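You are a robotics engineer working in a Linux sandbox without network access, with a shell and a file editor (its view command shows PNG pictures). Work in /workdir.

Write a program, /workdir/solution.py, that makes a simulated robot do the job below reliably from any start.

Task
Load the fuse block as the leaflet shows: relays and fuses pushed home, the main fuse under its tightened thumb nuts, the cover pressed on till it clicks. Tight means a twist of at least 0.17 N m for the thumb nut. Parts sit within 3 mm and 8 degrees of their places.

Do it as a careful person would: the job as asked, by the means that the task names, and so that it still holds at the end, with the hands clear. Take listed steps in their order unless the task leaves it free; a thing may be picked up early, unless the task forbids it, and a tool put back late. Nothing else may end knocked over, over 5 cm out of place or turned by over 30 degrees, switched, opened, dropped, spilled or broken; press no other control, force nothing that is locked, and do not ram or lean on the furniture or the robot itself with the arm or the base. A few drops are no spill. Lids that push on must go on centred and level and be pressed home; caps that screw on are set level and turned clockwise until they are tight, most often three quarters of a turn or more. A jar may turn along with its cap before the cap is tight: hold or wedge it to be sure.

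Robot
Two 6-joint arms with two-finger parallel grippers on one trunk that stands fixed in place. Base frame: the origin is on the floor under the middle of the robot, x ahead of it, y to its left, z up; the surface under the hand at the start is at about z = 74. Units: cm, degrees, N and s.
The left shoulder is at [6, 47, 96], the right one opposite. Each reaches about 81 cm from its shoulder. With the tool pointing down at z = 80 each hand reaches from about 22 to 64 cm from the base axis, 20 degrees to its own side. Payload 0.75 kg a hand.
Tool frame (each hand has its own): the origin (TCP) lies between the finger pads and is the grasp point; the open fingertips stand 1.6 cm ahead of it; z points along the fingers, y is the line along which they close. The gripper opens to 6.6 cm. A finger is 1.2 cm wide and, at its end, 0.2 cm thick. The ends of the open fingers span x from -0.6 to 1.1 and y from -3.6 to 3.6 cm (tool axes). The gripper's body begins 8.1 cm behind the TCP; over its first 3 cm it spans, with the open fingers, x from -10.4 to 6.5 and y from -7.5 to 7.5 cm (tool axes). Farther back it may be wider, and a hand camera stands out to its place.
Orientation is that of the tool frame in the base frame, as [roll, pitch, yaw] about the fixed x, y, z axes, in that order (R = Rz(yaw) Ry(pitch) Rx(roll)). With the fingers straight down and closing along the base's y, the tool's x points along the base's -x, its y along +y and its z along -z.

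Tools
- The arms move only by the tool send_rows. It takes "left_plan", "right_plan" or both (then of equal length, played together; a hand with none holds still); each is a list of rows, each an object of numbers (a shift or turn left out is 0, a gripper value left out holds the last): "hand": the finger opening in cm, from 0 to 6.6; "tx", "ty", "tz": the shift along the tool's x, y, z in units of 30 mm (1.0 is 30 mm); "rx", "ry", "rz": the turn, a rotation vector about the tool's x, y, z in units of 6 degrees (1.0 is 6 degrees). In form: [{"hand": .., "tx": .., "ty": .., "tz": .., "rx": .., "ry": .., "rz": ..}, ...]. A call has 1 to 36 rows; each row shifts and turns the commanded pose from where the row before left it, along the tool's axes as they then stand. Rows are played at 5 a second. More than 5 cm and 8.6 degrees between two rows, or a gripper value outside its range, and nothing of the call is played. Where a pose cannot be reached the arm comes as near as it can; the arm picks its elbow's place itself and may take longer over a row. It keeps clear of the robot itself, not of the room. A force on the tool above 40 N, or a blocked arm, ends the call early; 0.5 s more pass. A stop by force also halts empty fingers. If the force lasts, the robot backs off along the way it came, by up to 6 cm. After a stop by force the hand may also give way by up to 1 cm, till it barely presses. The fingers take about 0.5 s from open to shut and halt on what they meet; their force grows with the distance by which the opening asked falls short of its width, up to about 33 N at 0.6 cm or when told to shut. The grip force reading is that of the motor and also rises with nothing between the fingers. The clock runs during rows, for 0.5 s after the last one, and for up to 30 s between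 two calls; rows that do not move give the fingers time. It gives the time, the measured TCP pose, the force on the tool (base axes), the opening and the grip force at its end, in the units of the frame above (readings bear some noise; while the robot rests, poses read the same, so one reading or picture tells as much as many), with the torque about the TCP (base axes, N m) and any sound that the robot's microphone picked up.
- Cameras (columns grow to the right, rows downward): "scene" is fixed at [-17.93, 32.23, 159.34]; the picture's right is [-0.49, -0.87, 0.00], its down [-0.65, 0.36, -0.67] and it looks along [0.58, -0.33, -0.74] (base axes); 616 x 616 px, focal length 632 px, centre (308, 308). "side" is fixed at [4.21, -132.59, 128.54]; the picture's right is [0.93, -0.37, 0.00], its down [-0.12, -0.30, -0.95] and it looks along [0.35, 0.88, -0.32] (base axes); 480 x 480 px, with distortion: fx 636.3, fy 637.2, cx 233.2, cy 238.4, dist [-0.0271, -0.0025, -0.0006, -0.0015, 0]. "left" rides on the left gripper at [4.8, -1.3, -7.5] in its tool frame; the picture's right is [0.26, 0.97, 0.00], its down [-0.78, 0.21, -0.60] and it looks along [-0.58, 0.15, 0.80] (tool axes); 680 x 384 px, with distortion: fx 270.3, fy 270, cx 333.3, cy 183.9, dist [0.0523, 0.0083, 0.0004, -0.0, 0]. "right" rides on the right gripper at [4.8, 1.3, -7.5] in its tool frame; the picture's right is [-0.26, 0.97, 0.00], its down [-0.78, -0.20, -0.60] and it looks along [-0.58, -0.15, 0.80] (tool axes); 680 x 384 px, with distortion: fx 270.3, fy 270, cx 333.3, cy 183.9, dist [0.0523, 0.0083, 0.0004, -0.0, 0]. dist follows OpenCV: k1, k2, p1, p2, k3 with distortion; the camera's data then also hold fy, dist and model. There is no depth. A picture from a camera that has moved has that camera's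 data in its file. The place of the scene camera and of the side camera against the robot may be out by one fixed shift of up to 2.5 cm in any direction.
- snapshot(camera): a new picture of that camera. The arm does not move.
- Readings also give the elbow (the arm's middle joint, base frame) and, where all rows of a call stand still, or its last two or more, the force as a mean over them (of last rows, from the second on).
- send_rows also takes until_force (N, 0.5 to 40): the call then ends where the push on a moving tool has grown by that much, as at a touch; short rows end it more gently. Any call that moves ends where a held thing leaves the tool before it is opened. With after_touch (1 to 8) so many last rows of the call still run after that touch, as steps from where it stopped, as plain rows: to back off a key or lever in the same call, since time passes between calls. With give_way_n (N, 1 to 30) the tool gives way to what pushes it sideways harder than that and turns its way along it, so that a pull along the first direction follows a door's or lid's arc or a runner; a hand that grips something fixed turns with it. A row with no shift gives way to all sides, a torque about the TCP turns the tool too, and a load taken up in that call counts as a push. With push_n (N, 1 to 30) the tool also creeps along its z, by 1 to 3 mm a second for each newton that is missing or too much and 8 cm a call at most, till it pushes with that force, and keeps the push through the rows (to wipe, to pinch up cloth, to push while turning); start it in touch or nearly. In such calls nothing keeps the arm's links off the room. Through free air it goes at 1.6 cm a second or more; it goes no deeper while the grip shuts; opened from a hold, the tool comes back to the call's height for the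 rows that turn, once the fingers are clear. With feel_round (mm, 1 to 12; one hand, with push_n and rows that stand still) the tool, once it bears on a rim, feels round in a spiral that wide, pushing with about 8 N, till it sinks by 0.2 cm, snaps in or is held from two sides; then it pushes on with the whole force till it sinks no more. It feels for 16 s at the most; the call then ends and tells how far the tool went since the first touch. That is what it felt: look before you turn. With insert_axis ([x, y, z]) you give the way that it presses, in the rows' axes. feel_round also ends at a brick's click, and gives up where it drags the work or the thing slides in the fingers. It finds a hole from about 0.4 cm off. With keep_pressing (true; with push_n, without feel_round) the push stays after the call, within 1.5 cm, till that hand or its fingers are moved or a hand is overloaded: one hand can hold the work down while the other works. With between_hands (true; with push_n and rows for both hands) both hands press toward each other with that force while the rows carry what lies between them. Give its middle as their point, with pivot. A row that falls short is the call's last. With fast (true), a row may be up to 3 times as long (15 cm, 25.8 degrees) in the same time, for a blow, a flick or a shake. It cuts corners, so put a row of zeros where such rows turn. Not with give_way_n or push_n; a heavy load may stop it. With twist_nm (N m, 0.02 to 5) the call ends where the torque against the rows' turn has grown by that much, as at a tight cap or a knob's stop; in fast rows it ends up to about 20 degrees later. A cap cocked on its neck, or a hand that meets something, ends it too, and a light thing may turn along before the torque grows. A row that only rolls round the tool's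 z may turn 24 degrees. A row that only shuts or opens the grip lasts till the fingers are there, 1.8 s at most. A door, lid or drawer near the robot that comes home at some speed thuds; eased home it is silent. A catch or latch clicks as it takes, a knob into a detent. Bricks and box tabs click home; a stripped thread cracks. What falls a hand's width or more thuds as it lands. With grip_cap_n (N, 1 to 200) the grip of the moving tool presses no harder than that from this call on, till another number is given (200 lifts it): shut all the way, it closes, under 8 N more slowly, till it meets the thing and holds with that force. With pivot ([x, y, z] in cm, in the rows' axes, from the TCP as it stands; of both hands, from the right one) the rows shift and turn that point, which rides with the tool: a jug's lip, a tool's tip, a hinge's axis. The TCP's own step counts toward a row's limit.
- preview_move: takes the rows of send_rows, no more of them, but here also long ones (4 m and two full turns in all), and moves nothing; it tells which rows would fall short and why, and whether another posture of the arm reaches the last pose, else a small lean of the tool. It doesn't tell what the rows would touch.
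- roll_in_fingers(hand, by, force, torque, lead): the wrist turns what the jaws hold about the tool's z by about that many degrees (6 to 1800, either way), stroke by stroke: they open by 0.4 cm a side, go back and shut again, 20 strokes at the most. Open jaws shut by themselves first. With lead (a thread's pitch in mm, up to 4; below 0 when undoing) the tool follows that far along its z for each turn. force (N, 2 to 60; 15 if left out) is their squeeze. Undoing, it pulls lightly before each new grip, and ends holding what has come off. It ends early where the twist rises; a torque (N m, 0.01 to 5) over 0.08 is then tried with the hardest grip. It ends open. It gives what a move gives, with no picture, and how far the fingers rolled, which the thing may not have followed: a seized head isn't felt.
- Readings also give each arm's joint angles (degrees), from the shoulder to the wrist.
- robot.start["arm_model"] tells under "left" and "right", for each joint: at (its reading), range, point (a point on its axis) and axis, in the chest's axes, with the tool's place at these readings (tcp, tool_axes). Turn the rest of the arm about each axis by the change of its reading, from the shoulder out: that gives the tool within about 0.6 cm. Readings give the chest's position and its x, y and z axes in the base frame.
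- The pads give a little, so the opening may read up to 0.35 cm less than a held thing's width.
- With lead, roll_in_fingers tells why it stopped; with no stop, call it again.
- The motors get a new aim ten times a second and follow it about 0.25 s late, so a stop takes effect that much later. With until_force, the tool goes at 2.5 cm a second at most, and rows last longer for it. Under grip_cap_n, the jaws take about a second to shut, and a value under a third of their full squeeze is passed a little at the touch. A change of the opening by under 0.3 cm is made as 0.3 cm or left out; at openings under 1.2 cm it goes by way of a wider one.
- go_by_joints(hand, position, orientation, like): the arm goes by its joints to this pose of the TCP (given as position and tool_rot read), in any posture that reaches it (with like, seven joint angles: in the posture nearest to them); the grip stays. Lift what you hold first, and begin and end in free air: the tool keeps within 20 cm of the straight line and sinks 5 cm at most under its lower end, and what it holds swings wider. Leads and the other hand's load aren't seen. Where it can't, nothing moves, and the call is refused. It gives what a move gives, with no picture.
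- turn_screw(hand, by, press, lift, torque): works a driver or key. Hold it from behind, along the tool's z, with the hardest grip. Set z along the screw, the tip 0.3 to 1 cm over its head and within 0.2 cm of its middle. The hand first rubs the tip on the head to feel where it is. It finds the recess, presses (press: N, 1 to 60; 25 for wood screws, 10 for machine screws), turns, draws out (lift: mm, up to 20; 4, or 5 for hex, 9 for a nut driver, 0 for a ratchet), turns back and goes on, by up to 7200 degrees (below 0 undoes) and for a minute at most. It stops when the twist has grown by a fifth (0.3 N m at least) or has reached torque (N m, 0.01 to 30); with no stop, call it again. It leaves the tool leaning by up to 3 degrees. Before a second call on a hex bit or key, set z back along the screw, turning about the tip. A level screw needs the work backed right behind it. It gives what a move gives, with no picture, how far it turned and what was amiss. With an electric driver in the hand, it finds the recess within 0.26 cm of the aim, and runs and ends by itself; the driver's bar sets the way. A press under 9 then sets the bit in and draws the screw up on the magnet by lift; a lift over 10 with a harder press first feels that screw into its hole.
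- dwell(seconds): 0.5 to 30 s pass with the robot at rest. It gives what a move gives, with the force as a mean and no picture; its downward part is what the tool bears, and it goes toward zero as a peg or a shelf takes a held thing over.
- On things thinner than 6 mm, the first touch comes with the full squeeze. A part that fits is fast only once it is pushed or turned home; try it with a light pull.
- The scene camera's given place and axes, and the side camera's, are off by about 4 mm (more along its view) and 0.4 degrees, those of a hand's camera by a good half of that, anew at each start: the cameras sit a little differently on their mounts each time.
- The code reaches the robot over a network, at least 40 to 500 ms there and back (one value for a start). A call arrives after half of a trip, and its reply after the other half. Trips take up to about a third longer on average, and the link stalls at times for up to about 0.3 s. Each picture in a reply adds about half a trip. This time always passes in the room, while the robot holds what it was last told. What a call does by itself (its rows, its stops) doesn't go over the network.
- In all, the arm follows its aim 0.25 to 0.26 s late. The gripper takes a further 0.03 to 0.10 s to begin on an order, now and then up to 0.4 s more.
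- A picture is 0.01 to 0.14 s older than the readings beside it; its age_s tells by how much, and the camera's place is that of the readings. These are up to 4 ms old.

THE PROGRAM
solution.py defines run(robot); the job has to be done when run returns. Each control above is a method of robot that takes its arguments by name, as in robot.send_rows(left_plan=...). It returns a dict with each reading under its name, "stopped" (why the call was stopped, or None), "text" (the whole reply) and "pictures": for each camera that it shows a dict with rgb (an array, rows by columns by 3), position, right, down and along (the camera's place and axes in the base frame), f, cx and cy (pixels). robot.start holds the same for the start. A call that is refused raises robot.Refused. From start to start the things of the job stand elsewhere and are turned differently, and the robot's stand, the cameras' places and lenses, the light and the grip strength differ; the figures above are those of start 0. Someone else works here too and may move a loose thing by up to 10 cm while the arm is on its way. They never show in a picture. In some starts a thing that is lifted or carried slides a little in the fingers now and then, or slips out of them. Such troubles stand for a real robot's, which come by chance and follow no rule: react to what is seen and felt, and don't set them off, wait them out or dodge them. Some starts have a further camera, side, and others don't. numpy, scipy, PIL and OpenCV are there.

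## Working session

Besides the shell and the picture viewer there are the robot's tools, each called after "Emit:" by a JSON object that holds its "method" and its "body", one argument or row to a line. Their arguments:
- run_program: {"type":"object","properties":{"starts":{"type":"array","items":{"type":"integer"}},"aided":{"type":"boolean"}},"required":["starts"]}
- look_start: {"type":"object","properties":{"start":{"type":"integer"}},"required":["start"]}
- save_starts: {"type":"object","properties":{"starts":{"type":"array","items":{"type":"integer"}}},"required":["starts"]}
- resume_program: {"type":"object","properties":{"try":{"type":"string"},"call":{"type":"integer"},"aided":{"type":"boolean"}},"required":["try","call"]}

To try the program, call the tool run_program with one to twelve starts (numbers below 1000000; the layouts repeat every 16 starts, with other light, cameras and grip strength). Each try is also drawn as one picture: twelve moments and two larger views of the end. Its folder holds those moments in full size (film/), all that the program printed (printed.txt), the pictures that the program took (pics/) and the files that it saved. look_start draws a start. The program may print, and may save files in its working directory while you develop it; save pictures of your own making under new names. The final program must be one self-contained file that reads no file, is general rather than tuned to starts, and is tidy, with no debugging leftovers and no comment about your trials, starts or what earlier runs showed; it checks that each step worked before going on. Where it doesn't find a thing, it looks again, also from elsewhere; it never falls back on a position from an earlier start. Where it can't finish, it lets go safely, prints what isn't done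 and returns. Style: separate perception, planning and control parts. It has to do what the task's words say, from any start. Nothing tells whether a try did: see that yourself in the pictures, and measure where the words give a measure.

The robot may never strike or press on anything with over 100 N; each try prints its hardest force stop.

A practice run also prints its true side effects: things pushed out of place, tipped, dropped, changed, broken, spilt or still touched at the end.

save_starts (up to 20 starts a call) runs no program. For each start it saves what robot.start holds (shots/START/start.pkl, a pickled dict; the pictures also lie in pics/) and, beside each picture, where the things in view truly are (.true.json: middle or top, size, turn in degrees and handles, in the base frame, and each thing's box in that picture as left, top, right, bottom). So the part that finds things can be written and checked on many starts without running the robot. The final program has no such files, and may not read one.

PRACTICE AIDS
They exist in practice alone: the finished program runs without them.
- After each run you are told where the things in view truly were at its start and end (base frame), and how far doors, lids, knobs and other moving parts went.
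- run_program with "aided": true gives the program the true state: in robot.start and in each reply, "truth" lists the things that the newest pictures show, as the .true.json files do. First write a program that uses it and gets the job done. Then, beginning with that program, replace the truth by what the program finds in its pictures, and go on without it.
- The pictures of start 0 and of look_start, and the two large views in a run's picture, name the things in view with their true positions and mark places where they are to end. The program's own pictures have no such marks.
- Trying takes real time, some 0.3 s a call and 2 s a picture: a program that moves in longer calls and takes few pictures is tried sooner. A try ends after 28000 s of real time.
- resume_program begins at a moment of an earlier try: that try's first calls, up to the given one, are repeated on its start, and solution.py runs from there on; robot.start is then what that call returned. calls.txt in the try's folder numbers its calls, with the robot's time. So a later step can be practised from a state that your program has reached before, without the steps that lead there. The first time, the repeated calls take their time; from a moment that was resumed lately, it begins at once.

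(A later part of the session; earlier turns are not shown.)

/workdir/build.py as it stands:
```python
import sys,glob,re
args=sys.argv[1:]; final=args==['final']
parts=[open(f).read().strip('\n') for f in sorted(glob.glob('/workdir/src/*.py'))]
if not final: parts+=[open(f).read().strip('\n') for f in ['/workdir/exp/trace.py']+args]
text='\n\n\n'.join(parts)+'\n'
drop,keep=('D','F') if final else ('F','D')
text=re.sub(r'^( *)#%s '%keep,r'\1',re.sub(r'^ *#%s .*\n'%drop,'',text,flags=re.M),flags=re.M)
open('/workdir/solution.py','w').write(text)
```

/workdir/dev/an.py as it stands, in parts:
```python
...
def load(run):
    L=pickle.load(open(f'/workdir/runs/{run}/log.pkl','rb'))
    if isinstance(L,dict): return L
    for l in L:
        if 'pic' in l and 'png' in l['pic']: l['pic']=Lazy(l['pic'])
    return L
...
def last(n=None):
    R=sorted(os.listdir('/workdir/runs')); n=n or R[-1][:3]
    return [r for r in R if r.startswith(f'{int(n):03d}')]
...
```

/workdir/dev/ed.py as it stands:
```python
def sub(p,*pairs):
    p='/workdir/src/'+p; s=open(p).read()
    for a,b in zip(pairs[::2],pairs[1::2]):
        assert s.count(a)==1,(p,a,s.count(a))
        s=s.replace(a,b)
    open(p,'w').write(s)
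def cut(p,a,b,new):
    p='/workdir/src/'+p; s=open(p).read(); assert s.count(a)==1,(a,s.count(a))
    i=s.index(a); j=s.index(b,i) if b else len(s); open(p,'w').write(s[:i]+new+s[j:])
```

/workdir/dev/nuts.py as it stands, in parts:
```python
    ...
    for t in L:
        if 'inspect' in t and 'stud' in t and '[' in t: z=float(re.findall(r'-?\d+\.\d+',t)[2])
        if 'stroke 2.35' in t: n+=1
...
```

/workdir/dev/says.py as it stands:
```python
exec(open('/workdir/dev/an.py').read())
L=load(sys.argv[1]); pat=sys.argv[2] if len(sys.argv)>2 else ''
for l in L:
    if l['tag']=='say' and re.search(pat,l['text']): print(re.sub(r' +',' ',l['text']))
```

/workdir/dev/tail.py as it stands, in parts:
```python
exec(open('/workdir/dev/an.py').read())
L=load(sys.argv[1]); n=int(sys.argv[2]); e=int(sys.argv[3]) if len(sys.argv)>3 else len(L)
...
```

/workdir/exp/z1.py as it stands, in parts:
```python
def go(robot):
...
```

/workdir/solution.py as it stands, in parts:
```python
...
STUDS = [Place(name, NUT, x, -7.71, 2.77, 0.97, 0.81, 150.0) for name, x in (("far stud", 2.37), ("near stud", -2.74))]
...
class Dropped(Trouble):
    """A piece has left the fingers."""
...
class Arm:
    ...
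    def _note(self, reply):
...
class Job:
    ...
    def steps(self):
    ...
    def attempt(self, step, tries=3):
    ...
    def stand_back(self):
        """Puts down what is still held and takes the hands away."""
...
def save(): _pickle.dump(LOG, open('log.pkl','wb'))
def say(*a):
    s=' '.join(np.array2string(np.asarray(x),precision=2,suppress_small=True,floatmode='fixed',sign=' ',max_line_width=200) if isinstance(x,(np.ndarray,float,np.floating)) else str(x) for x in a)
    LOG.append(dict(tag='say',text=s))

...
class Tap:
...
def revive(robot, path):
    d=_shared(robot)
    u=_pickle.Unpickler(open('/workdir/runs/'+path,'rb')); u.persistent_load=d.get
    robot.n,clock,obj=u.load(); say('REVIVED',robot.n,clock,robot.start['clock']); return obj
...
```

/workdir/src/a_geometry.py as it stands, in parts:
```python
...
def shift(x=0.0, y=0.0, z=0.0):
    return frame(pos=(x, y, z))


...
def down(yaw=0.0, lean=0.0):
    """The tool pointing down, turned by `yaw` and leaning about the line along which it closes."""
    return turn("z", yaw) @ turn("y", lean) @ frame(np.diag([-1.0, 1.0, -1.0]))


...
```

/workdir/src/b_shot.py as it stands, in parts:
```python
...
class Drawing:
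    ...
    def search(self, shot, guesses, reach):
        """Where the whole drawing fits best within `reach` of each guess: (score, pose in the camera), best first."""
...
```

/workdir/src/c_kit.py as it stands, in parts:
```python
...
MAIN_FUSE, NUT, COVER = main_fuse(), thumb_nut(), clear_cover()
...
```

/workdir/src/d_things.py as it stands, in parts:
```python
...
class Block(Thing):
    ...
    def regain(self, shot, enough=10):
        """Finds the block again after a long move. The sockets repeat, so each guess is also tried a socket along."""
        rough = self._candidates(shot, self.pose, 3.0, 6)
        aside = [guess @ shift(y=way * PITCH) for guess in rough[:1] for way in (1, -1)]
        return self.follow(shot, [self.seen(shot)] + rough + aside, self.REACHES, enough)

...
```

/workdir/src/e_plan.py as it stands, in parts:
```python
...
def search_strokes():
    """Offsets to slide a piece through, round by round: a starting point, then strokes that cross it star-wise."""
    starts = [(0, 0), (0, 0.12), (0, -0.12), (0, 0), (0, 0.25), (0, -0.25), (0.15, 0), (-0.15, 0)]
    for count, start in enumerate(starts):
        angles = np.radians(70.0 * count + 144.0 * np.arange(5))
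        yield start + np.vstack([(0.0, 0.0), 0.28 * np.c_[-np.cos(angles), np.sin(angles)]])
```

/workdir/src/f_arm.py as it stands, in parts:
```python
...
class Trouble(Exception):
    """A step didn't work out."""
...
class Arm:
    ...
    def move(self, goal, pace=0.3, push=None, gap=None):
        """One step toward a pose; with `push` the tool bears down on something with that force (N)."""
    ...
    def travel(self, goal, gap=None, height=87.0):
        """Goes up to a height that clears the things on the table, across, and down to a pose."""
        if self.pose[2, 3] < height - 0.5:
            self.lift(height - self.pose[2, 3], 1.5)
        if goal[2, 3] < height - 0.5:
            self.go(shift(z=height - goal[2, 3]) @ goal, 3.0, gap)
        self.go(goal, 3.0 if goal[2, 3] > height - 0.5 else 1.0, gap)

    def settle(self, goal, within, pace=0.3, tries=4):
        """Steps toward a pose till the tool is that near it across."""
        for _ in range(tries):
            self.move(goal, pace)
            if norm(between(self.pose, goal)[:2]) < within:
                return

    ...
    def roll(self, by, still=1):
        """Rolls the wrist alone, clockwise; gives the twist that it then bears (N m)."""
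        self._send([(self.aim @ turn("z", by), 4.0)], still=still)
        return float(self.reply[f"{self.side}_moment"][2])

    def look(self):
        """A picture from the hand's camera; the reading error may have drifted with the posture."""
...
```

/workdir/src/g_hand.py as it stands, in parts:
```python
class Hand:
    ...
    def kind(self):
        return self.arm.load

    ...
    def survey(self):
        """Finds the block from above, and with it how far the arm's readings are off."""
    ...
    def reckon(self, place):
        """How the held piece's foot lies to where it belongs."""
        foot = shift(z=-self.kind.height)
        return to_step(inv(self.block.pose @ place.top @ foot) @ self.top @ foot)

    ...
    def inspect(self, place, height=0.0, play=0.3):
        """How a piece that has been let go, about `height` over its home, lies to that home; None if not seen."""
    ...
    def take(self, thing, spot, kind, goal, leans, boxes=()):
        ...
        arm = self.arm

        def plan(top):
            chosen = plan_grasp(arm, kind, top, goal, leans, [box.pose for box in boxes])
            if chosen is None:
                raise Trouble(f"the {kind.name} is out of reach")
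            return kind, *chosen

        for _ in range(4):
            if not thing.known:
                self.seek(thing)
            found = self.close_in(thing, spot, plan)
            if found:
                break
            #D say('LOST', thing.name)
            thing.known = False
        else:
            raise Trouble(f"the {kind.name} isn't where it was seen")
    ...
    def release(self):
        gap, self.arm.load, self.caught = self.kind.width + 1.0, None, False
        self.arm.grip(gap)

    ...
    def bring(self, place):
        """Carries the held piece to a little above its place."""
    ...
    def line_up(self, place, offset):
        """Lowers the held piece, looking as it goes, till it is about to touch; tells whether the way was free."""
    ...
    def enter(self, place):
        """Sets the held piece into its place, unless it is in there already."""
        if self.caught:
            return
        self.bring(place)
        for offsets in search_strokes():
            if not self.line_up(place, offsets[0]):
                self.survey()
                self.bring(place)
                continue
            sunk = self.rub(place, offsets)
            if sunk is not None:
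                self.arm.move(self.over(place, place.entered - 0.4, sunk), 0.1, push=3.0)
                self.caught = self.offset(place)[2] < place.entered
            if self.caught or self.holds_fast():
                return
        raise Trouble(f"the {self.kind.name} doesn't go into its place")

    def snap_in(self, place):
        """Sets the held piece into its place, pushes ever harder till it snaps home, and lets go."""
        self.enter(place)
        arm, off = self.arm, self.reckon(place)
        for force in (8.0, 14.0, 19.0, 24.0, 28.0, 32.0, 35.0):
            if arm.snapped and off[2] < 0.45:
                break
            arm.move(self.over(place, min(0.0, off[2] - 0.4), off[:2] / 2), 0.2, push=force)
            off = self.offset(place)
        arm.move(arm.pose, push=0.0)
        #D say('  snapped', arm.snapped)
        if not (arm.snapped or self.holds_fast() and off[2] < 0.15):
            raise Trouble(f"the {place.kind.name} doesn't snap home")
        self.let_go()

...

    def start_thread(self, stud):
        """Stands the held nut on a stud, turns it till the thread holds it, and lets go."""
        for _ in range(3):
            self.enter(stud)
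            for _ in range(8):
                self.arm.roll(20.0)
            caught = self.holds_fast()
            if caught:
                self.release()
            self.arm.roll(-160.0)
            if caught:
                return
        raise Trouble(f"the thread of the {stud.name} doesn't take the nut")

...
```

```bash
cd /workdir && cat dev/an.py dev/tail.py; cat > dev/pulls.py <<'E'
exec(open('/workdir/dev/an.py').read())
for n in sys.argv[1:]:
  for r in last(int(n)):
    L=[re.sub(' +',' ',l['text']) for l in load(r) if l['tag']=='say']; on=False; out=[]; rubs=0
    for t in L:
        if 'take thumb nut' in t: on=True; out.append('|'); rubs=0
        if not on: continue
        f=re.findall(r'-?\d+\.\d+',t)
        if ' rub ' in t: rubs+=1; z=f[4]
        if t.startswith(' enter'): out.append(f'r{rubs} in{f[2]}')
        if ' pull ' in t: out.append(f'pull{f[0]}/{f[1]}')
        if 'inspect' in t and 'stud' in t: out.append('h'+(f[2] if f else 'None')); on=False
        if 'RETRY' in t: out.append('RETRY'); on=False
    print(r[-2:],' '.join(out)[:230])
E
python3 dev/pulls.py 32 34
```

```text
import glob,sys,pickle,re,os,time
sys.path.insert(0,'/workdir/dev')
exec(compile(re.sub(r'^( *)#D ',r'\1','\n\n\n'.join(open(f).read() for f in sorted(glob.glob('/workdir/src/*.py'))),flags=re.M),'src','exec'))
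exec(open('/workdir/exp/trace.py').read())
from viz import sheet
np.set_printoptions(precision=2,suppress=True,linewidth=220,sign=' ',floatmode='fixed')
def load(run):
    L=pickle.load(open(f'/workdir/runs/{run}/log.pkl','rb'))
    if isinstance(L,dict): return L
    for l in L:
        if 'pic' in l and 'png' in l['pic']: l['pic']=Lazy(l['pic'])
    return L
class Lazy(dict):
    def __missing__(s,k):
        if k=='rgb': return cv2.imdecode(s['png'],1)
        raise KeyError(k)
def last(n=None):
    R=sorted(os.listdir('/workdir/runs')); n=n or R[-1][:3]
    return [r for r in R if r.startswith(f'{int(n):03d}')]
def restore(l):
    b=Belief(); b.mean,b.cov,b.spans=l['mean'].copy(),l['cov'].copy(),dict(l['spans'])
    shot=Shot(l['pic'],l['side'],l['read'],l['mount'])
    for f in fingers(l.get('gap',6.6)): shot.hide(carry(inv(l['mount']),f))
    return b,shot
def looks(run,pat): return [l for l in load(run) if l['tag']=='look' and re.fullmatch(pat,l.get('what') or '/'.join(l['where'][:-1]))]
exec(open('/workdir/dev/an.py').read())
L=load(sys.argv[1]); n=int(sys.argv[2]); e=int(sys.argv[3]) if len(sys.argv)>3 else len(L)
for i,l in list(enumerate(L))[e-n:e]:
    w='/'.join(l.get('where',[])[1:4])
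    if l['tag']=='send': print(i,'send',w,l['pose'][:3,3],'gap',l['gap'],'F',np.round(l['force']),l['stopped'] or '',re.findall('heard.*',l['text']))
    elif l['tag']=='say': print(i,re.sub(' +',' ',l['text'])[:140])
    elif l['tag'] in('piece','follow','guess'): print(i,' ',l['tag'],{k:(np.round(v,2) if k in('score','left') else v) for k,v in l.items() if k in('name','good','of','n','step','score')})
    elif l['tag']=='look': print(i,'look',w)
32 | r1 in0.81 pull0.10/-20.10 h0.67 | r1 in0.65 pull0.01/-19.70 h0.67
33 
34 | r1 in0.74 pull0.04/-19.70 h0.63 | r1 in0.69 pull0.18/-19.10 h0.64
35 | r1 in0.72 pull0.17/-22.00 h0.69 | r1 in0.72 pull0.01/-21.20 h0.67
37 | r1 in0.74 pull0.13/-21.60 h0.69 | r1 in0.71 pull0.05/-23.90 h0.65
38 | r1 in0.66 pull0.02/-17.20 h0.62 | r1 in0.70 pull0.03/-18.00 h0.67
39 | r1 in0.75 pull0.03/-22.30 h0.65 | r1 in0.76 pull0.01/-23.00 h0.66
40 | r1 in0.67 pull0.02/-19.00 h0.60 | r1 in0.68 pull0.05/-22.00 h0.59
41 | r1 in0.73 pull0.02/-17.90 h0.62 | r1 in0.73 pull0.06/-20.50 h0.62
42 | r1 in0.88 pull0.65/-7.00 r2 in0.69 pull0.16/-21.60 h0.66 | r1 in0.73 pull0.02/-21.90 h0.69
43 
46 | r1 in0.67 pull0.00/-18.90 h0.68 | r1 in0.64 pull0.00/-22.60 h0.62
49 | r1 in0.74 pull0.06/-21.50 h0.66 | r1 in0.70 pull0.19/-24.10 h0.66
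52 | r1 in0.76 pull0.05/-20.50 h0.70 | r1 in0.75 pull0.03/-22.70 h0.66
53 | r1 in0.70 pull0.30/-21.80 RETRY | RETRY
54 | r1 in0.67 pull0.07/-22.00 h0.57 | r1 in0.67 pull0.04/-21.90 h0.64
55 | pull1.22/-4.10 pull1.01/-7.70 pull1.07/-6.80 r19 in0.79 RETRY | RETRY
56 | r1 in0.65 pull0.07/-22.00 h0.61 | r1 in0.66 pull0.11/-22.80
58 | r1 in0.78 pull0.01/-20.20 h0.70 | r1 in0.76 pull0.04/-24.10 h0.69
59 | r1 in0.68 pull0.01/-20.30 h0.63 | r1 in0.71 pull-0.01/-20.30 h0.65
60 | r1 in0.68 pull0.17/-17.80 h0.60 | r1 in0.68 pull0.08/-17.80 h0.60
61 | r1 in0.79 pull0.05/-22.70 h0.71 | r1 in0.73 pull0.19/-22.70 h0.70
62 | r1 in0.71 pull0.11/-20.00 h0.64 | r1 in0.71 pull0.02/-24.60 h0.64
63 | r1 in0.64 pull0.01/-18.60 h0.56 | r1 in0.70 pull0.03/-22.40 h0.66
```

```bash
cd /workdir && cat > /tmp/q.py <<'E'
exec(open('/workdir/dev/an.py').read())
for r in ('034_start53','034_start55'):
    L=load(r); k=next(i for i,l in enumerate(L) if l['tag']=='say' and 'RETRY the thumb' in l['text'])
    print(r)
    for i in range(k-24,k+1):
        l=L[i]
        if l['tag']=='send': print(i,'/'.join(l['where'][2:]),l['pose'][:3,3],'aimz',round(l['aim'][2,3]-l['read'][2,3],2),'gap',l['gap'],'F',l['force'],re.findall('right_moment.*',l['text']),re.findall('right_grasp.*',l['text']),l['stopped'] or '',re.findall('heard.*',l['text']))
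        elif l['tag']=='say': print(l['text'])
E
python3 /tmp/q.py
```

```text
034_start53
1927 start_thread/enter/line_up/settle/move/_send [ 50.90 -11.81  83.06] aimz 2.54 gap 2.3 F [21.80 17.00 -3.30] ['right_moment: [-0.13, 0.24, -0.03]'] ['right_grasp_force: 33.4']  []
1929 start_thread/enter/rub/move/_send [ 50.88 -11.84  82.74] aimz 0.44 gap 2.3 F [-6.90 -5.30  8.30] ['right_moment: [-0.16, 0.21, -0.04]'] ['right_grasp_force: 33.7']  []
     rub [ 0.00  0.00] [ 0.04  0.07  0.71  0.41 -0.11 -0.09]  8.30
1932 start_thread/enter/move/_send [ 50.86 -11.85  82.74] aimz 1.63 gap 2.3 F [ 9.70  7.50  0.60] ['right_moment: [-0.26, 0.08, -0.03]'] ['right_grasp_force: 33.6']  []
   enter [ 0.05  0.04  0.70  0.15 -0.07 -0.07] F  0.60  
1938 start_thread/roll/_send [ 50.86 -11.86  82.74] aimz 1.63 gap 2.3 F [-11.30  -7.70  -3.40] ['right_moment: [0.24, -0.22, 0.12]'] ['right_grasp_force: 33.2']  []
1939 start_thread/roll/_send [ 50.87 -11.86  82.72] aimz 1.65 gap 2.3 F [ 16.90  12.00   3.90] ['right_moment: [-0.1, 0.39, 0.05]'] ['right_grasp_force: 32.6']  []
1940 start_thread/roll/_send [ 50.86 -11.85  82.73] aimz 1.64 gap 2.3 F [-8.50 -6.50 -1.90] ['right_moment: [0.23, -0.13, 0.05]'] ['right_grasp_force: 32.8']  []
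1941 start_thread/roll/_send [ 50.86 -11.84  82.73] aimz 1.64 gap 2.3 F [-8.60 -6.80 -4.00] ['right_moment: [0.19, -0.16, 0.06]'] ['right_grasp_force: 33.1']  []
1942 start_thread/roll/_send [ 50.86 -11.83  82.73] aimz 1.64 gap 2.3 F [ 2.00  2.60 -0.20] ['right_moment: [-0.03, 0.03, 0.08]'] ['right_grasp_force: 32.9']  []
1943 start_thread/roll/_send [ 50.87 -11.83  82.72] aimz 1.65 gap 2.3 F [-9.10 -8.10 -2.20] ['right_moment: [0.24, -0.18, 0.0]'] ['right_grasp_force: 33.3']  []
1944 start_thread/roll/_send [ 50.87 -11.83  82.72] aimz 1.65 gap 2.3 F [-5.30 -3.10 -3.20] ['right_moment: [0.02, -0.06, 0.03]'] ['right_grasp_force: 32.8']  []
1945 start_thread/roll/_send [ 50.88 -11.83  82.71] aimz 1.66 gap 2.3 F [-0.20  0.30 -1.80] ['right_moment: [0.07, -0.04, 0.04]'] ['right_grasp_force: 32.9']  []
1946 start_thread/holds_fast/move/_send [ 50.78 -11.92  83.01] aimz 3.47 gap 2.3 F [-18.00 -13.90 -21.80] ['right_moment: [0.22, -0.19, 0.01]'] ['right_grasp_force: 33.2']  []
  pull  0.30 -21.80
1949 start_thread/roll/_send [ 50.83 -11.85  83.10] aimz 3.38 gap 2.3 F [ -2.30  -0.60 -16.00] ['right_moment: [0.24, -0.27, -0.11]'] ['right_grasp_force: 33.2']  []
1950 start_thread/enter/bring/travel/lift/go/<genexpr>/move/_send [ 51.00 -12.23  86.81] aimz 0.0 gap 0.0 F [-8.20 -6.70 -2.10] ['right_moment: [0.24, -0.1, 0.02]'] ['right_grasp_force: 25.7'] stopped in row 5 (right hand): the held thing left the tool; the commanded pose is now the measured one []
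RETRY the thumb nut has slipped out of the fingers
034_start55
   line_up [-0.12  0.03  1.52  0.07  0.24  0.03] F  3.60  
1974 start_thread/enter/line_up/settle/move/_send [ 49.97 -11.43  83.74] aimz 0.43 gap 2.31 F [-3.90 -3.60  2.50] ['right_moment: [-0.15, -0.01, 0.03]'] ['right_grasp_force: 33.1']  []
1976 start_thread/enter/rub/move/_send [ 49.90 -11.43  83.46] aimz -0.02 gap 2.28 F [-10.20  -7.20   9.20] ['right_moment: [0.0, -0.1, 0.0]'] ['right_grasp_force: 33.3']  []
     rub [ 0.00  0.00] [ 0.09  0.08  0.86  0.27  0.04  0.02]  9.20
1979 start_thread/enter/move/_send [ 49.88 -11.45  83.44] aimz 1.2 gap 2.28 F [ 16.00  11.70   5.30] ['right_moment: [-0.22, 0.17, -0.03]'] ['right_grasp_force: 33.5']  []
   enter [ 0.09  0.04  0.79 -0.05  0.09 -0.27] F  5.30  
1985 start_thread/roll/_send [ 49.86 -11.43  83.45] aimz 1.21 gap 2.31 F [ 15.80  12.20   5.50] ['right_moment: [-0.26, 0.19, 0.06]'] ['right_grasp_force: 32.8']  []
1986 start_thread/roll/_send [ 49.85 -11.42  83.44] aimz 1.22 gap 2.31 F [ 12.50   8.50   3.20] ['right_moment: [-0.12, 0.16, 0.07]'] ['right_grasp_force: 33.1']  []
1987 start_thread/roll/_send [ 49.85 -11.40  83.43] aimz 1.23 gap 2.31 F [ 1.60  1.80  0.90] ['right_moment: [0.04, -0.23, 0.02]'] ['right_grasp_force: 32.8']  []
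1988 start_thread/roll/_send [ 49.86 -11.39  83.43] aimz 1.23 gap 2.31 F [ 1.90  0.50  0.70] ['right_moment: [0.26, 0.02, 0.02]'] ['right_grasp_force: 32.8']  []
1989 start_thread/roll/_send [ 49.86 -11.39  83.42] aimz 1.24 gap 2.31 F [ 10.10   6.90   1.10] ['right_moment: [-0.05, 0.25, 0.04]'] ['right_grasp_force: 32.6']  []
1990 start_thread/roll/_send [ 49.87 -11.38  83.42] aimz 1.24 gap 2.31 F [ 3.40  3.10  0.20] ['right_moment: [-0.02, 0.11, 0.05]'] ['right_grasp_force: 33.0']  []
1991 start_thread/roll/_send [ 49.88 -11.38  83.42] aimz 1.24 gap 2.31 F [ 1.20  1.50  0.30] ['right_moment: [-0.08, -0.12, 0.09]'] ['right_grasp_force: 32.7']  []
1992 start_thread/roll/_send [ 49.89 -11.39  83.42] aimz 1.24 gap 2.31 F [-5.10 -3.30  0.40] ['right_moment: [-0.15, -0.06, 0.07]'] ['right_grasp_force: 32.5']  []
1993 start_thread/holds_fast/move/_send [ 50.01 -11.57  84.11] aimz 0.0 gap 0.0 F [ 1.30  1.40  0.90] ['right_moment: [-0.24, 0.11, 0.0]'] ['right_grasp_force: 25.8'] stopped in row 5 (right hand): the held thing left the tool; the commanded pose is now the measured one []
RETRY the thumb nut has slipped out of the fingers
```

```bash
cd /workdir && for s in 59 60; do echo == $s; python3 dev/says.py 034_start$s | grep -B9 -A4 STOP | cut -c1-140 | head -60; done
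```

```text
== 59
 bring [ 0.02 0.12 2.99 0.15 0.20 0.38] F 4.00 
 line_up [-0.11 0.26 1.77 0.48 0.43 0.47] F 3.80 
 line_up [ 0.14 -0.02 1.51 -0.15 -0.39 -0.05] F 0.80 
 rub [ 0.00 0.00] [ 0.22 -0.18 1.05 -0.54 -0.20 -0.03] 4.40
 rub [-0.28 0.00] [ 0.00 0.02 0.89 -0.14 -0.38 0.15] -3.90
 enter [ 0.02 0.03 0.73 0.04 0.44 -0.01] F 8.20 
 snap_in [ 0.01 0.02 0.41 -0.17 0.58 -0.05] F 18.80 
 snap_in [ 0.01 0.03 0.41 -0.08 0.46 -0.06] F 12.20 
 snap_in [ 0.02 0.03 0.12 -0.06 0.37 0.11] F 19.70 
 STOP stopped in row 4 (left hand): the force on the tool passed its limit at 40 N (th
 snap_in [-0.01 0.01 -0.02 0.03 0.74 0.25] F 0.10 stop 
 snap_in [-0.03 -0.01 -0.02 -0.27 0.33 0.23] F 31.20 
 STOP stopped in row 3 (left hand): the force on the tool passed its limit at 42 N (th
 snap_in [-0.04 -0.03 -0.04 -0.45 0.42 0.20] F 0.60 stop 
 STOP stopped in row 5 (left hand): the force on the tool passed its limit at 40 N (th
 snap_in [-0.05 -0.04 -0.03 -0.51 0.68 0.20] F 2.20 stop 
 snapped False
 pull 0.04 -14.30
 inspect K6 [-0.01 -0.06 0.03 -0.00 0.00 -0.04]
== 60
 bring [ 0.17 0.20 2.62 0.56 0.43 0.35] F 3.90 
 line_up [ 0.13 0.10 1.84 0.41 0.39 0.22] F 5.10 
 line_up [ 0.03 0.08 1.55 0.04 0.12 0.48] F -4.90 
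 rub [ 0.00 0.00] [-0.02 -0.02 0.87 -0.07 0.20 0.03] 7.70
 enter [-0.02 -0.03 0.79 -0.16 0.27 0.21] F 10.80 
 snap_in [-0.02 -0.04 0.37 -0.39 0.27 0.19] F 19.70 
 snap_in [ 0.01 -0.01 0.07 -0.27 0.50 0.24] F 18.70 
 snap_in [-0.02 -0.05 -0.08 -0.42 0.58 0.19] F 29.90 
 snap_in [-0.04 -0.04 -0.09 -0.43 0.52 0.22] F 38.00 
 STOP stopped in row 4 (left hand): the force on the tool passed its limit at 40 N (th
 snap_in [-0.05 -0.03 -0.09 -0.54 0.55 0.28] F 1.80 stop 
 STOP stopped in row 4 (left hand): the force on the tool passed its limit at 40 N (th
 snap_in [-0.06 -0.05 -0.11 -0.63 0.56 0.13] F 2.40 stop 
 STOP stopped in row 5 (left hand): the force on the tool passed its limit at 40 N (th
 snap_in [-0.07 -0.07 -0.14 -0.93 0.66 0.09] F 1.80 stop 
 snapped False
 pull 0.04 -17.20
 inspect 30 A [-0.01 -0.01 0.16 -0.00 0.00 -0.73]
```

```bash
cd /workdir && cat > /tmp/q.py <<'E'
exec(open('/workdir/dev/an.py').read())
for r in ('034_start59','034_start60'):
    L=load(r); k=next(i for i,l in enumerate(L) if l['tag']=='say' and 'snapped False' in l['text'])
    print(r)
    for i in range(k-60,k+1):
        l=L[i]
        if l['tag']=='send': print(i,'/'.join(l['where'][2:]),l['pose'][:3,3],'F',l['force'],[t[:120] for t in l['text'].split('\n') if not t.startswith(('left_','right_','chest','clock'))])
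E
python3 /tmp/q.py; for n in 32 34; do for r in $(ls runs | grep ^0$n); do python3 dev/says.py $r 'snapped False' | wc -l; done | tr '\n' ' '; done; grep -n -i -c "heard\|snap\b" runs/034_start59/calls.txt; sed -n 1,5p runs/034_start59/calls.txt | cut -c1-200
```

```text
034_start59
729 snap_in/enter/rub/move/_send [48.71 -1.97 81.79] F [-13.40  12.70   4.40] ["left joints allow a turn about the tool's z of: [300.0, -50.0]"]
732 snap_in/enter/rub/move/_send [48.48 -1.79 81.63] F [ 20.50 -19.80  -3.90] ["left joints allow a turn about the tool's z of: [300.0, -50.0]"]
735 snap_in/enter/move/_send [48.59 -1.79 81.45] F [-9.20 10.40  8.20] ["left joints allow a turn about the tool's z of: [300.0, -50.0]"]
741 snap_in/move/_send [48.53 -1.78 81.13] F [-9.00 10.00 18.80] ["left joints allow a turn about the tool's z of: [300.0, -50.0]"]
747 snap_in/move/_send [48.53 -1.78 81.15] F [-6.40  7.90 12.20] ["left joints allow a turn about the tool's z of: [300.0, -50.0]"]
753 snap_in/move/_send [48.53 -1.78 80.87] F [10.10 -9.00 19.70] ["left joints allow a turn about the tool's z of: [300.0, -50.0]"]
759 snap_in/move/_send [48.55 -1.80 80.69] F [ 4.50 -4.80  0.10] ["left joints allow a turn about the tool's z of: [300.0, -50.0]", 'stops so far: 1, the hardest at 40 N', 'stopped in row 4 (left hand): the force on the tool passed its limit at 40 N (the readings are from after the stop); the']
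766 snap_in/move/_send [48.50 -1.77 80.71] F [ 6.40 -4.40 31.20] ["left joints allow a turn about the tool's z of: [300.0, -50.0]", 'stops so far: 1, the hardest at 40 N']
772 snap_in/move/_send [48.50 -1.84 80.65] F [ 5.90 -3.90  0.60] ["left joints allow a turn about the tool's z of: [300.0, -50.0]", 'stops so far: 2, the hardest at 42 N', 'stopped in row 3 (left hand): the force on the tool passed its limit at 42 N (the readings are from after the stop); the']
779 snap_in/move/_send [48.53 -1.82 80.66] F [ 4.40 -5.10  2.20] ["left joints allow a turn about the tool's z of: [300.0, -50.0]", 'stops so far: 3, the hardest at 42 N', 'stopped in row 5 (left hand): the force on the tool passed its limit at 40 N (the readings are from after the stop); the']
786 snap_in/move/_send [48.54 -1.83 80.69] F [-12.10  11.70   2.00] ["left joints allow a turn about the tool's z of: [300.0, -50.0]", 'stops so far: 3, the hardest at 42 N']
034_start60
933 snap_in/enter/line_up/settle/move/_send [ 44.98   5.76  82.18] F [-9.80  8.00  2.40] ["left joints allow a turn about the tool's z of: [280.0, -60.0]"]
935 snap_in/enter/rub/move/_send [ 44.93   5.71  81.68] F [-0.30  0.30  7.70] ["left joints allow a turn about the tool's z of: [280.0, -60.0]"]
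938 snap_in/enter/move/_send [ 44.90   5.72  81.56] F [-3.10  4.10 10.80] ["left joints allow a turn about the tool's z of: [280.0, -60.0]"]
944 snap_in/move/_send [ 44.98   5.70  81.16] F [  1.30   1.70  19.70] ["left joints allow a turn about the tool's z of: [280.0, -70.0]"]
950 snap_in/move/_send [ 44.96   5.68  80.95] F [-0.10  1.70 18.70] ["left joints allow a turn about the tool's z of: [280.0, -70.0]"]
956 snap_in/move/_send [ 44.98   5.74  80.62] F [-5.50  6.80 29.90] ["left joints allow a turn about the tool's z of: [280.0, -70.0]"]
962 snap_in/move/_send [ 44.96   5.70  80.67] F [-1.00  4.00 38.00] ["left joints allow a turn about the tool's z of: [280.0, -70.0]"]
968 snap_in/move/_send [ 44.94   5.76  80.69] F [-2.00  1.30  1.80] ["left joints allow a turn about the tool's z of: [280.0, -70.0]", 'stops so far: 1, the hardest at 40 N', 'stopped in row 4 (left hand): the force on the tool passed its limit at 40 N (the readings are from after the stop); the']
975 snap_in/move/_send [ 44.92   5.70  80.67] F [-2.00  2.10  2.40] ["left joints allow a turn about the tool's z of: [280.0, -70.0]", 'stops so far: 2, the hardest at 40 N', 'stopped in row 4 (left hand): the force on the tool passed its limit at 40 N (the readings are from after the stop); the']
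982 snap_in/move/_send [ 44.93   5.72  80.60] F [-2.20  1.90  1.80] ["left joints allow a turn about the tool's z of: [280.0, -70.0]", 'stops so far: 3, the hardest at 40 N', 'stopped in row 5 (left hand): the force on the tool passed its limit at 40 N (the readings are from after the stop); the']
989 snap_in/move/_send [ 44.95   5.73  80.61] F [-1.20  1.20  0.30] ["left joints allow a turn about the tool's z of: [280.0, -70.0]", 'stops so far: 3, the hardest at 40 N']
0 1 0 0 0 0 0 0 0 0 0 0 0 0 0 0 0 1 0 1 1 0 0 0 0
1 2.0 s go_by_joints
2 3.7 s go_by_joints
3 7.8 s send_rows
4 9.3 s send_rows
5 9.6 s snapshot
```

```bash
cd /workdir && cat > /tmp/q.py <<'E'
exec(open('/workdir/dev/an.py').read())
for n in (32,34):
  for r in last(n):
    L=[re.sub(' +',' ',l['text']) for l in load(r) if l['tag']=='say']; cur=''; out=[]; none=0; tot=0
    for i,t in enumerate(L):
        if t.startswith('take'): cur=t.split(' gap')[0][5:]
        if 'BLOCKED' in t: break
        if 'SLID' in t: out.append(cur+t[5:]+L[i+1][:9])
        if 'inspect' in t and 'stud' in t: tot+=1; none+='None' in t
        if 'LOST' in t or 'RETRY' in t or 'unseen' in t: out.append(t[:40])
    print(r[-2:],f'{none}/{tot}',out[:7])
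E
python3 /tmp/q.py | cut -c1-420
```

```text
32 0/34 ['RETRY the white relay is out of reach', 'LOST tray', 'LOST main fuse', ' unseen in hand']
33 0/0 ["RETRY the white relay doesn't snap home", 'RETRY the white relay is nowhere to be s', 'RETRY the white relay is nowhere to be s']
34 0/34 []
35 0/35 []
37 0/34 [' unseen in hand', ' unseen in hand', ' unseen in hand', ' unseen in hand', ' unseen in hand']
38 0/34 ['LOST tray']
39 0/35 []
40 0/34 ['LOST tray']
41 0/34 ['black relay [ 0.04 0.05 -0.43 -0.00 -0.05 0.00] bring [-', 'brown relay [ 0.01 0.00 -0.28 0.01 0.00 0.46] bring [-', 'blue relay [ 0.02 -0.06 -0.33 0.03 0.00 0.14] bring [-', ' unseen in hand', ' unseen in hand', ' unseen in hand', ' unseen in hand']
42 0/34 ['RETRY the cover has slipped out of the f']
43 0/0 ['RETRY the white relay is out of reach', 'RETRY the white relay is out of reach', 'RETRY the white relay is out of reach']
46 0/35 ['LOST tray', 'LOST main fuse', 'LOST cover', 'RETRY the cover is nowhere to be seen', 'RETRY the cover is nowhere to be seen', 'RETRY the cover is nowhere to be seen']
49 0/34 []
52 0/35 ['LOST thumb nut']
53 0/0 ['RETRY the thumb nut has slipped out of t', 'thumb nut [-0.03 0.03 0.26 0.00 0.09 -0.00] line_up ']
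54 0/33 []
55 0/0 ['RETRY the thumb nut has slipped out of t']
56 0/16 [' block unseen', ' block unseen', ' block unseen', ' block unseen']
58 0/34 []
59 0/34 []
60 0/34 ['LOST tray']
61 0/34 []
62 0/34 []
63 0/34 [' unseen in hand']
```

```bash
cd /workdir && cp -r src old/v9 && cat > /tmp/e.py <<'E'
exec(open('/workdir/dev/ed.py').read())
cut('g_hand.py','    def start_thread(self, stud):','        for _ in range(4):\n            if np.abs(between','''    def round_nut(self, stud, tips, swing):
        """The tool pose round a stud, with the fingertips so high over the block."""
        return self.block.pose @ shift(stud.x, stud.y, tips + 1.6) @ down(swing) @ shift(x=-0.05)

    def start_thread(self, stud):
        """Stands the held nut on a stud, turns it into the thread, and lets go."""
        arm = self.arm
        try:
            self.enter(stud)
            for _ in range(8):
                arm.roll(20.0)
            arm.move(arm.pose, push=0.0)
            self.release()
            arm.roll(-160.0)
        except Dropped:  # the thread may have kept the nut at a pull
            arm.travel(self.round_nut(stud, 4.6, 60.0), NUT.width + 0.9)
            self.block.regain(arm.look())
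            arm.settle(self.round_nut(stud, 4.0, 60.0), 0.15)
        if self.inspect(stud, 0.65) is None:
            raise Trouble(f"the nut isn't on the {stud.name}")

    def stroke(self, stud, tips, swing, step, limit):
        """Grips the nut and turns it in steps from +swing to -swing, or till the twist passes a limit;
        gives the twists."""
        arm, tool, twists = self.arm, self.round_nut(stud, tips, swing), []
''')
sub('g_hand.py','''        self.bring(place)
        for offsets in search_strokes():
            if not self.line_up(place, offsets[0]):
                self.survey()
                self.bring(place)
                continue
''','''        self.bring(place)
        for offsets in search_strokes():
            if not self.line_up(place, offsets[0]):
                self.survey()
                raise Trouble(f"something is in the way of the {self.kind.name}")
''',
'''        arm, off = self.arm, self.reckon(place)
        for force in (8.0, 14.0, 19.0, 24.0, 28.0, 32.0, 35.0):
            if arm.snapped and off[2] < 0.45:
                break
            arm.move(''','''        arm, off, free = self.arm, self.reckon(place), True
        for force in (8.0, 14.0, 19.0, 24.0, 28.0, 32.0, 35.0):
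            if arm.snapped and off[2] < 0.45 or not free and off[2] < 0.15:
                break
            free = arm.move(''')
E
python3 /tmp/e.py; cat exp/r1.py | head -30; cat exp/z1.py | head -30; grep -n "" runs/034_start55/calls.txt | sed -n '657,660p'; cat > /tmp/q.py <<'E'
exec(open('/workdir/dev/an.py').read())
L=load('034_start55'); n=657; on=False
for l in L:
    if l['tag']=='say' and 'CHECKPOINT 5 ' in l['text']: on=True
    if on and l['tag'] in('send','look'): n+=1
    if on and l['tag']=='say' and re.search('RETRY|enter|pull',l['text']): print(n,l['text'])
    if n>760: break
E
python3 /tmp/q.py
```

```text
def go(robot):
    j=Job(robot); j.get_ready()
    j.left.arm.travel(parked('left')); h=j.right; arm=h.arm
    j.seek(arm,j.cover); j.boxes=[j.block,j.cover]
    j.place_main_fuse(); checkpoint(j,robot,'fuse')
    for k,stud in enumerate(STUDS):
        j.start_nut(stud); checkpoint(j,robot,f'start{k}')
        j.tighten(stud); checkpoint(j,robot,f'tight{k}')
    j.boxes=[]
    j.take(h,j.cover,np.eye(4),COVER,j.block.pose@LEDGE.top,(15.,25.,35.))
    j.bring(h,LEDGE); checkpoint(j,robot,'cover')
def run(robot):
    try: go(Tap(robot))
    finally: save()
def go(robot):
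    b=Belief(); arm=Arm(robot,'right',b)
    P=shift(47.9,-3.8,85.0)@down(-90,15)
    arm.jump(shift(z=5)@P)
    arm._send([(P,0.5)],still=3)
    q0,_=arm.chain.inverse(P,arm.joints)
    def rep(tag):
        qa,_=arm.chain.inverse(arm.aim,arm.joints)
        say(tag.ljust(10),'aim',(qa-q0)[[1,2,4]],'q',(arm.joints-q0)[[1,2,4]],'lead',(qa-arm.joints)[[1,2,4]],'pos',between(P,arm.read)[:3],'F',np.round(arm.force),arm.reply['clock'])
    rep('start')
    for d in [(0,0,0),(1,0,0),(2,0,0),(0,0,0),(-2,0,0),(0,0,0),(0,1,0),(0,2,0),(0,0,0),(0,-2,0),(0,0,0),(1,-2,1),(0,0,0),(-1,2,-1),(0,0,0),(0,0,1),(0,0,0),(0,1,-1),(0,0,0)]:
        q=q0.copy(); q[[1,2,4]]+=d
        arm._send([(arm.chain.forward(q)[0],4.0)],still=1); rep(str(d).replace(' ',''))
        arm._note(robot.dwell(seconds=0.5)); rep(' dwell')
        arm._send([],still=1); rep(' still')
        arm._send([],still=4); rep(' still4')
def run(robot):
    try: go(Tap(robot))
    finally: save()
657:657 856.1 s snapshot
658:658 857.3 s send_rows
659:659 860.8 s send_rows
660:660 860.8 s snapshot
693   pull  1.22 -4.10
708   pull  1.01 -7.70
722   pull  1.07 -6.80
730    enter [ 0.09  0.04  0.79 -0.05  0.09 -0.27] F  5.30  
739 RETRY the thumb nut has slipped out of the fingers
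```

```bash
cd /workdir && diff -r old/v9 src; ls runs | tail -3; sed -n '725,742p' runs/034_start55/calls.txt
```

```text
diff -r old/v9/g_hand.py src/g_hand.py
236,237c236
<                 self.bring(place)
<                 continue
---
>                 raise Trouble(f"something is in the way of the {self.kind.name}")
249c248
<         arm, off = self.arm, self.reckon(place)
---
>         arm, off, free = self.arm, self.reckon(place), True
251c250
<             if arm.snapped and off[2] < 0.45:
---
>             if arm.snapped and off[2] < 0.45 or not free and off[2] < 0.15:
253c252
<             arm.move(self.over(place, min(0.0, off[2] - 0.4), off[:2] / 2), 0.2, push=force)
---
>             free = arm.move(self.over(place, min(0.0, off[2] - 0.4), off[:2] / 2), 0.2, push=force)
262a262,265
>     def round_nut(self, stud, tips, swing):
>         """The tool pose round a stud, with the fingertips so high over the block."""
>         return self.block.pose @ shift(stud.x, stud.y, tips + 1.6) @ down(swing) @ shift(x=-0.05)
> 
264,265c267,269
<         """Stands the held nut on a stud, turns it till the thread holds it, and lets go."""
<         for _ in range(3):
---
>         """Stands the held nut on a stud, turns it into the thread, and lets go."""
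>         arm = self.arm
>         try:
268,275c272,281
<                 self.arm.roll(20.0)
<             caught = self.holds_fast()
<             if caught:
<                 self.release()
<             self.arm.roll(-160.0)
<             if caught:
<                 return
<         raise Trouble(f"the thread of the {stud.name} doesn't take the nut")
---
>                 arm.roll(20.0)
>             arm.move(arm.pose, push=0.0)
>             self.release()
>             arm.roll(-160.0)
>         except Dropped:  # the thread may have kept the nut at a pull
>             arm.travel(self.round_nut(stud, 4.6, 60.0), NUT.width + 0.9)
>             self.block.regain(arm.look())
>             arm.settle(self.round_nut(stud, 4.0, 60.0), 0.15)
>         if self.inspect(stud, 0.65) is None:
>             raise Trouble(f"the nut isn't on the {stud.name}")
278,281c284,286
<         """Grips the nut with the fingertips so high over the block, and turns it in steps from +swing to -swing
<         or till the twist passes a limit; gives the twists."""
<         arm, twists = self.arm, []
<         tool = self.block.pose @ shift(stud.x, stud.y, tips + 1.6) @ down(swing) @ shift(x=-0.05)
---
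>         """Grips the nut and turns it in steps from +swing to -swing, or till the twist passes a limit;
>         gives the twists."""
>         arm, tool, twists = self.arm, self.round_nut(stud, tips, swing), []
034_start61
034_start62
034_start63
725 959.0 s send_rows
726 959.0 s snapshot
727 960.9 s send_rows
728 963.1 s send_rows
729 965.0 s send_rows
730 965.1 s snapshot
731 966.6 s send_rows
732 967.9 s send_rows
733 969.3 s send_rows
734 970.6 s send_rows
735 972.0 s send_rows
736 973.4 s send_rows
737 974.7 s send_rows
738 976.1 s send_rows
739 977.9 s send_rows
740 979.2 s send_rows
741 981.8 s send_rows
742 981.8 s snapshot
```

```bash
cd /workdir && cat > exp/d1.py <<'E'
def run(robot):
    robot = Tap(robot)
    job = revive(robot, '034_start55/cp_5.pkl')
    hand = job.right; arm = hand.arm
    for h in (job.left, job.right): h.arm.robot = robot
    arm._note(robot.start); arm.aim = arm.read; arm.sag = np.zeros(6); job.working = hand
    def gone(place): raise Dropped('test')
    hand.enter = gone
    try:
        hand.start_thread(STUDS[0]); del hand.enter
        for name, step in job.steps()[-4:]:
            job.attempt(step); say('CHECKPOINT', name)
        job.stand_back()
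    finally: save()
E
python3 build.py exp/d1.py && python3 -c "import ast;ast.parse(open('solution.py').read())"
```

```text
(no output)
```

Emit:
{"method": "resume_program", "body": {
  "try": "034_start55",
  "call": 739
}}

```text
start 55: the program ran to its end; ended at 1650 s after 432 calls; force stops 0; side effects: none; picture: runs/035_start55/film.png
truly, at the start (base frame, cm): main fuse middle [38.1, -23.4, 74.7], turned -78.0 degrees; large relay middle [57.8, 34.0, 76.5], turned 107.0 degrees; large relay middle [56.1, 39.3, 76.5], turned 107.0 degrees; large relay middle [59.4, 28.8, 76.5], turned 107.0 degrees; small relay middle [61.0, 23.5, 76.5], turned 107.0 degrees; small relay middle [57.1, 16.6, 76.5], turned 107.0 degrees; small relay middle [55.4, 21.8, 76.5], turned 107.0 degrees; small relay middle [62.6, 18.3, 76.5], turned 107.0 degrees; maxi fuse middle [49.2, 25.7, 76.2], turned 107.0 degrees; maxi fuse middle [52.2, 32.3, 76.2], turned 107.0 degrees; maxi fuse middle [46.0, 36.2, 76.2], turned 107.0 degrees; maxi fuse middle [52.5, 15.2, 76.2], turned 107.0 degrees; maxi fuse middle [47.6, 30.9, 76.2], turned 107.0 degrees; maxi fuse middle [50.6, 37.6, 76.2], turned 107.0 degrees; maxi fuse middle [50.9, 20.4, 76.2], turned 107.0 degrees; maxi fuse middle [53.8, 27.1, 76.2], turned 107.0 degrees
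truly, at the end (base frame, cm): main fuse middle [47.7, -11.6, 79.8], turned -91.0 degrees; large relay middle [53.3, 4.5, 79.2], turned 90.0 degrees; large relay middle [53.3, -0.1, 79.2], turned 90.0 degrees; large relay middle [53.3, -4.7, 79.2], turned 90.0 degrees; small relay middle [48.9, 4.8, 79.3], turned 90.0 degrees; small relay middle [48.9, -2.0, 79.3], turned 90.0 degrees; small relay middle [48.9, 1.4, 79.3], turned 90.0 degrees; small relay middle [48.9, -5.4, 79.3], turned 90.0 degrees; maxi fuse middle [45.1, 4.8, 79.1], turned 90.0 degrees; maxi fuse middle [45.1, 1.4, 79.0], turned 90.0 degrees; maxi fuse middle [45.1, -2.0, 79.0], turned 90.0 degrees; maxi fuse middle [45.1, -5.4, 79.0], turned 90.0 degrees; maxi fuse middle [41.9, 4.8, 79.0], turned 90.0 degrees; maxi fuse middle [41.9, 1.4, 78.9], turned 90.0 degrees; maxi fuse middle [41.9, -2.0, 78.9], turned 90.0 degrees; maxi fuse middle [41.9, -5.4, 78.9], turned 90.0 degrees
```

```bash
cd /workdir && python3 dev/says.py 035_start55 | grep -v "stroke 2.35" | cut -c1-170 | awk 'NR<6 || !/inspect/' ; cat runs/035_start55/printed.txt
```

```text
REVIVED 657 856.00 977.90
 inspect far stud [ 0.09 0.02 0.71 -0.02 0.01 0.00]
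 inspect far stud [ 0.10 0.01 0.69 -0.01 0.01 0.00]
 inspect far stud [ 0.10 0.02 0.64 -0.01 0.02 0.00]
 inspect far stud [ 0.09 -0.00 0.56 -0.01 0.01 -0.00]
 stroke 1.75 [-0.07 0.04 -0.07] gap 2.31 [ 0.28 0.30 0.32 0.23 0.18 0.20 0.32 0.37] lag [ 1.90 2.30 2.10 1.70 1.30 1.30 2.00 2.40] 
 stroke 1.75 [-0.02 -0.12 -0.06] gap 2.31 [ 0.41] lag [ 2.60] 
CHECKPOINT tightening the nut on the far stud
found thumb nut [ 55.09 -24.83 0.63] from [ 44.00 -27.00]
take thumb nut gap 2.35 off [-0.00 -0.06 0.01 -0.04 -0.16 1.27] lean 0.00
 bring [-0.17 -0.06 2.55 0.02 0.20 0.04] F 0.80 
 line_up [-0.13 -0.15 1.72 -0.06 0.06 -0.22] F 3.70 
 line_up [-0.03 -0.09 1.35 -0.20 0.04 -0.10] F 1.40 
 rub [ 0.00 0.00] [-0.01 0.03 0.78 0.01 0.05 0.19] 8.10
 enter [ 0.01 0.00 0.75 -0.21 0.19 -0.01] F 15.40 
CHECKPOINT the nut on the near stud
 stroke 1.75 [ 0.02 -0.08 0.00] gap 2.31 [ 0.25 0.24 0.30 0.34] lag [ 1.10 1.50 1.60 2.30] 
 stroke 1.75 [-0.04 0.04 -0.11] gap 2.31 [ 0.24 0.17 0.21 0.39] lag [ 1.30 0.90 1.00 2.00] 
CHECKPOINT tightening the nut on the near stud
take cover gap 1.33 off [ 0.09 -0.01 0.13 -0.06 0.12 -0.17] lean 20.00
 bring [ 0.34 -0.14 2.52 -0.31 -0.92 -0.55] F 1.80 
 line_up [ 0.13 -0.17 1.52 -0.45 -0.38 -0.11] F 3.10 
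 line_up [ 0.11 -0.02 1.21 -0.09 -0.36 0.19] F 2.80 
 rub [ 0.00 0.00] [-0.01 -0.04 0.23 -0.05 0.30 -0.26] 4.70
 enter [ 0.06 0.02 0.13 0.39 0.07 -0.36] F 4.00 
 snap_in [ 0.14 0.10 0.09 0.41 0.16 -0.21] F 14.80 
 snap_in [ 0.08 0.02 0.04 0.42 0.32 -0.06] F 23.30 heard: snap
 snapped True
CHECKPOINT the cover
```

View /workdir/runs/035_start55/film.png

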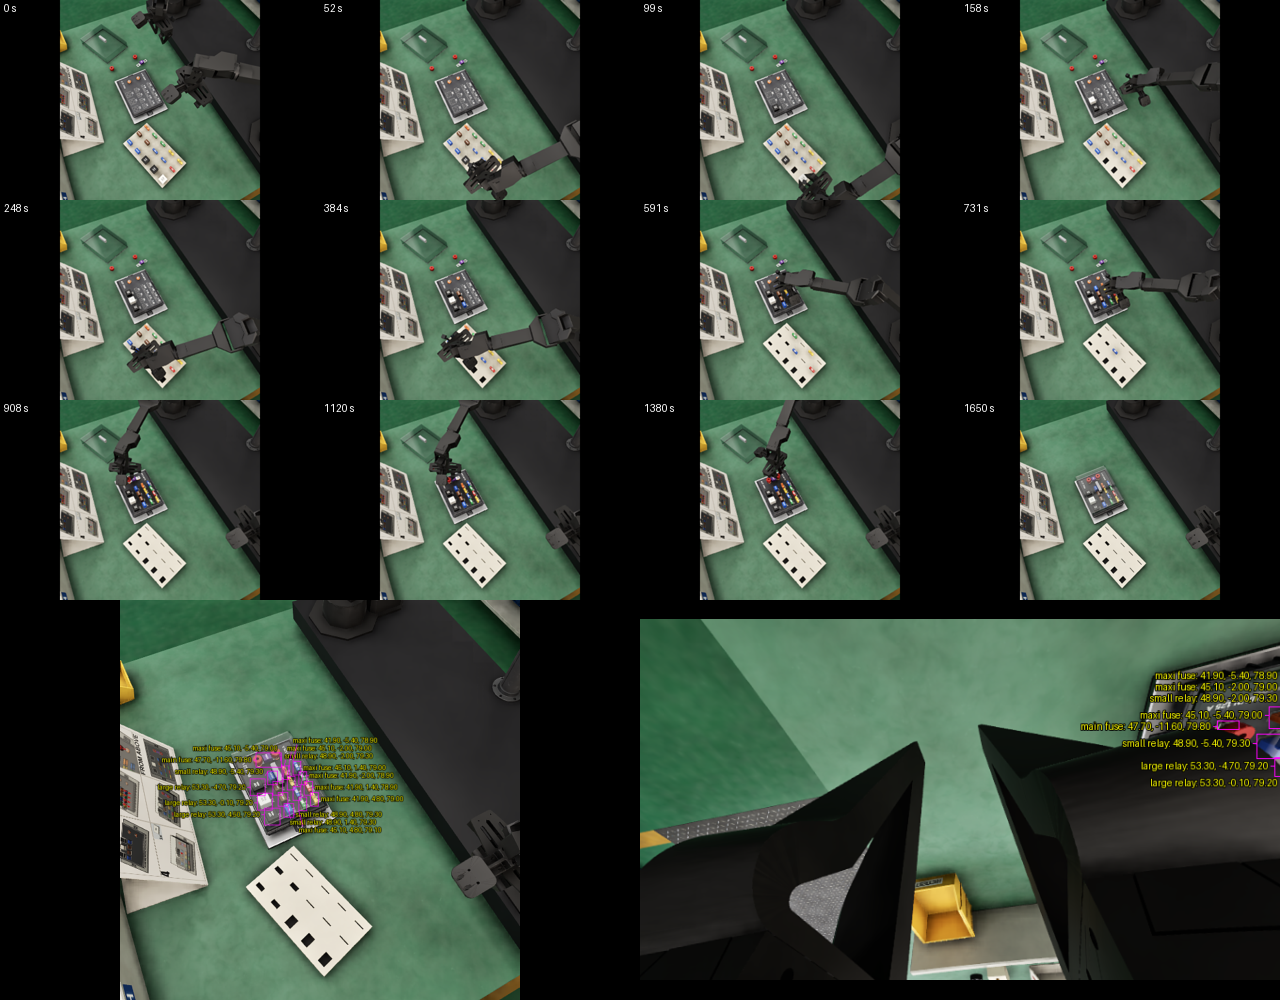

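```bash
cd /workdir && python3 build.py && python3 -c "import ast;ast.parse(open('solution.py').read())"
```

```text
(no output)
```

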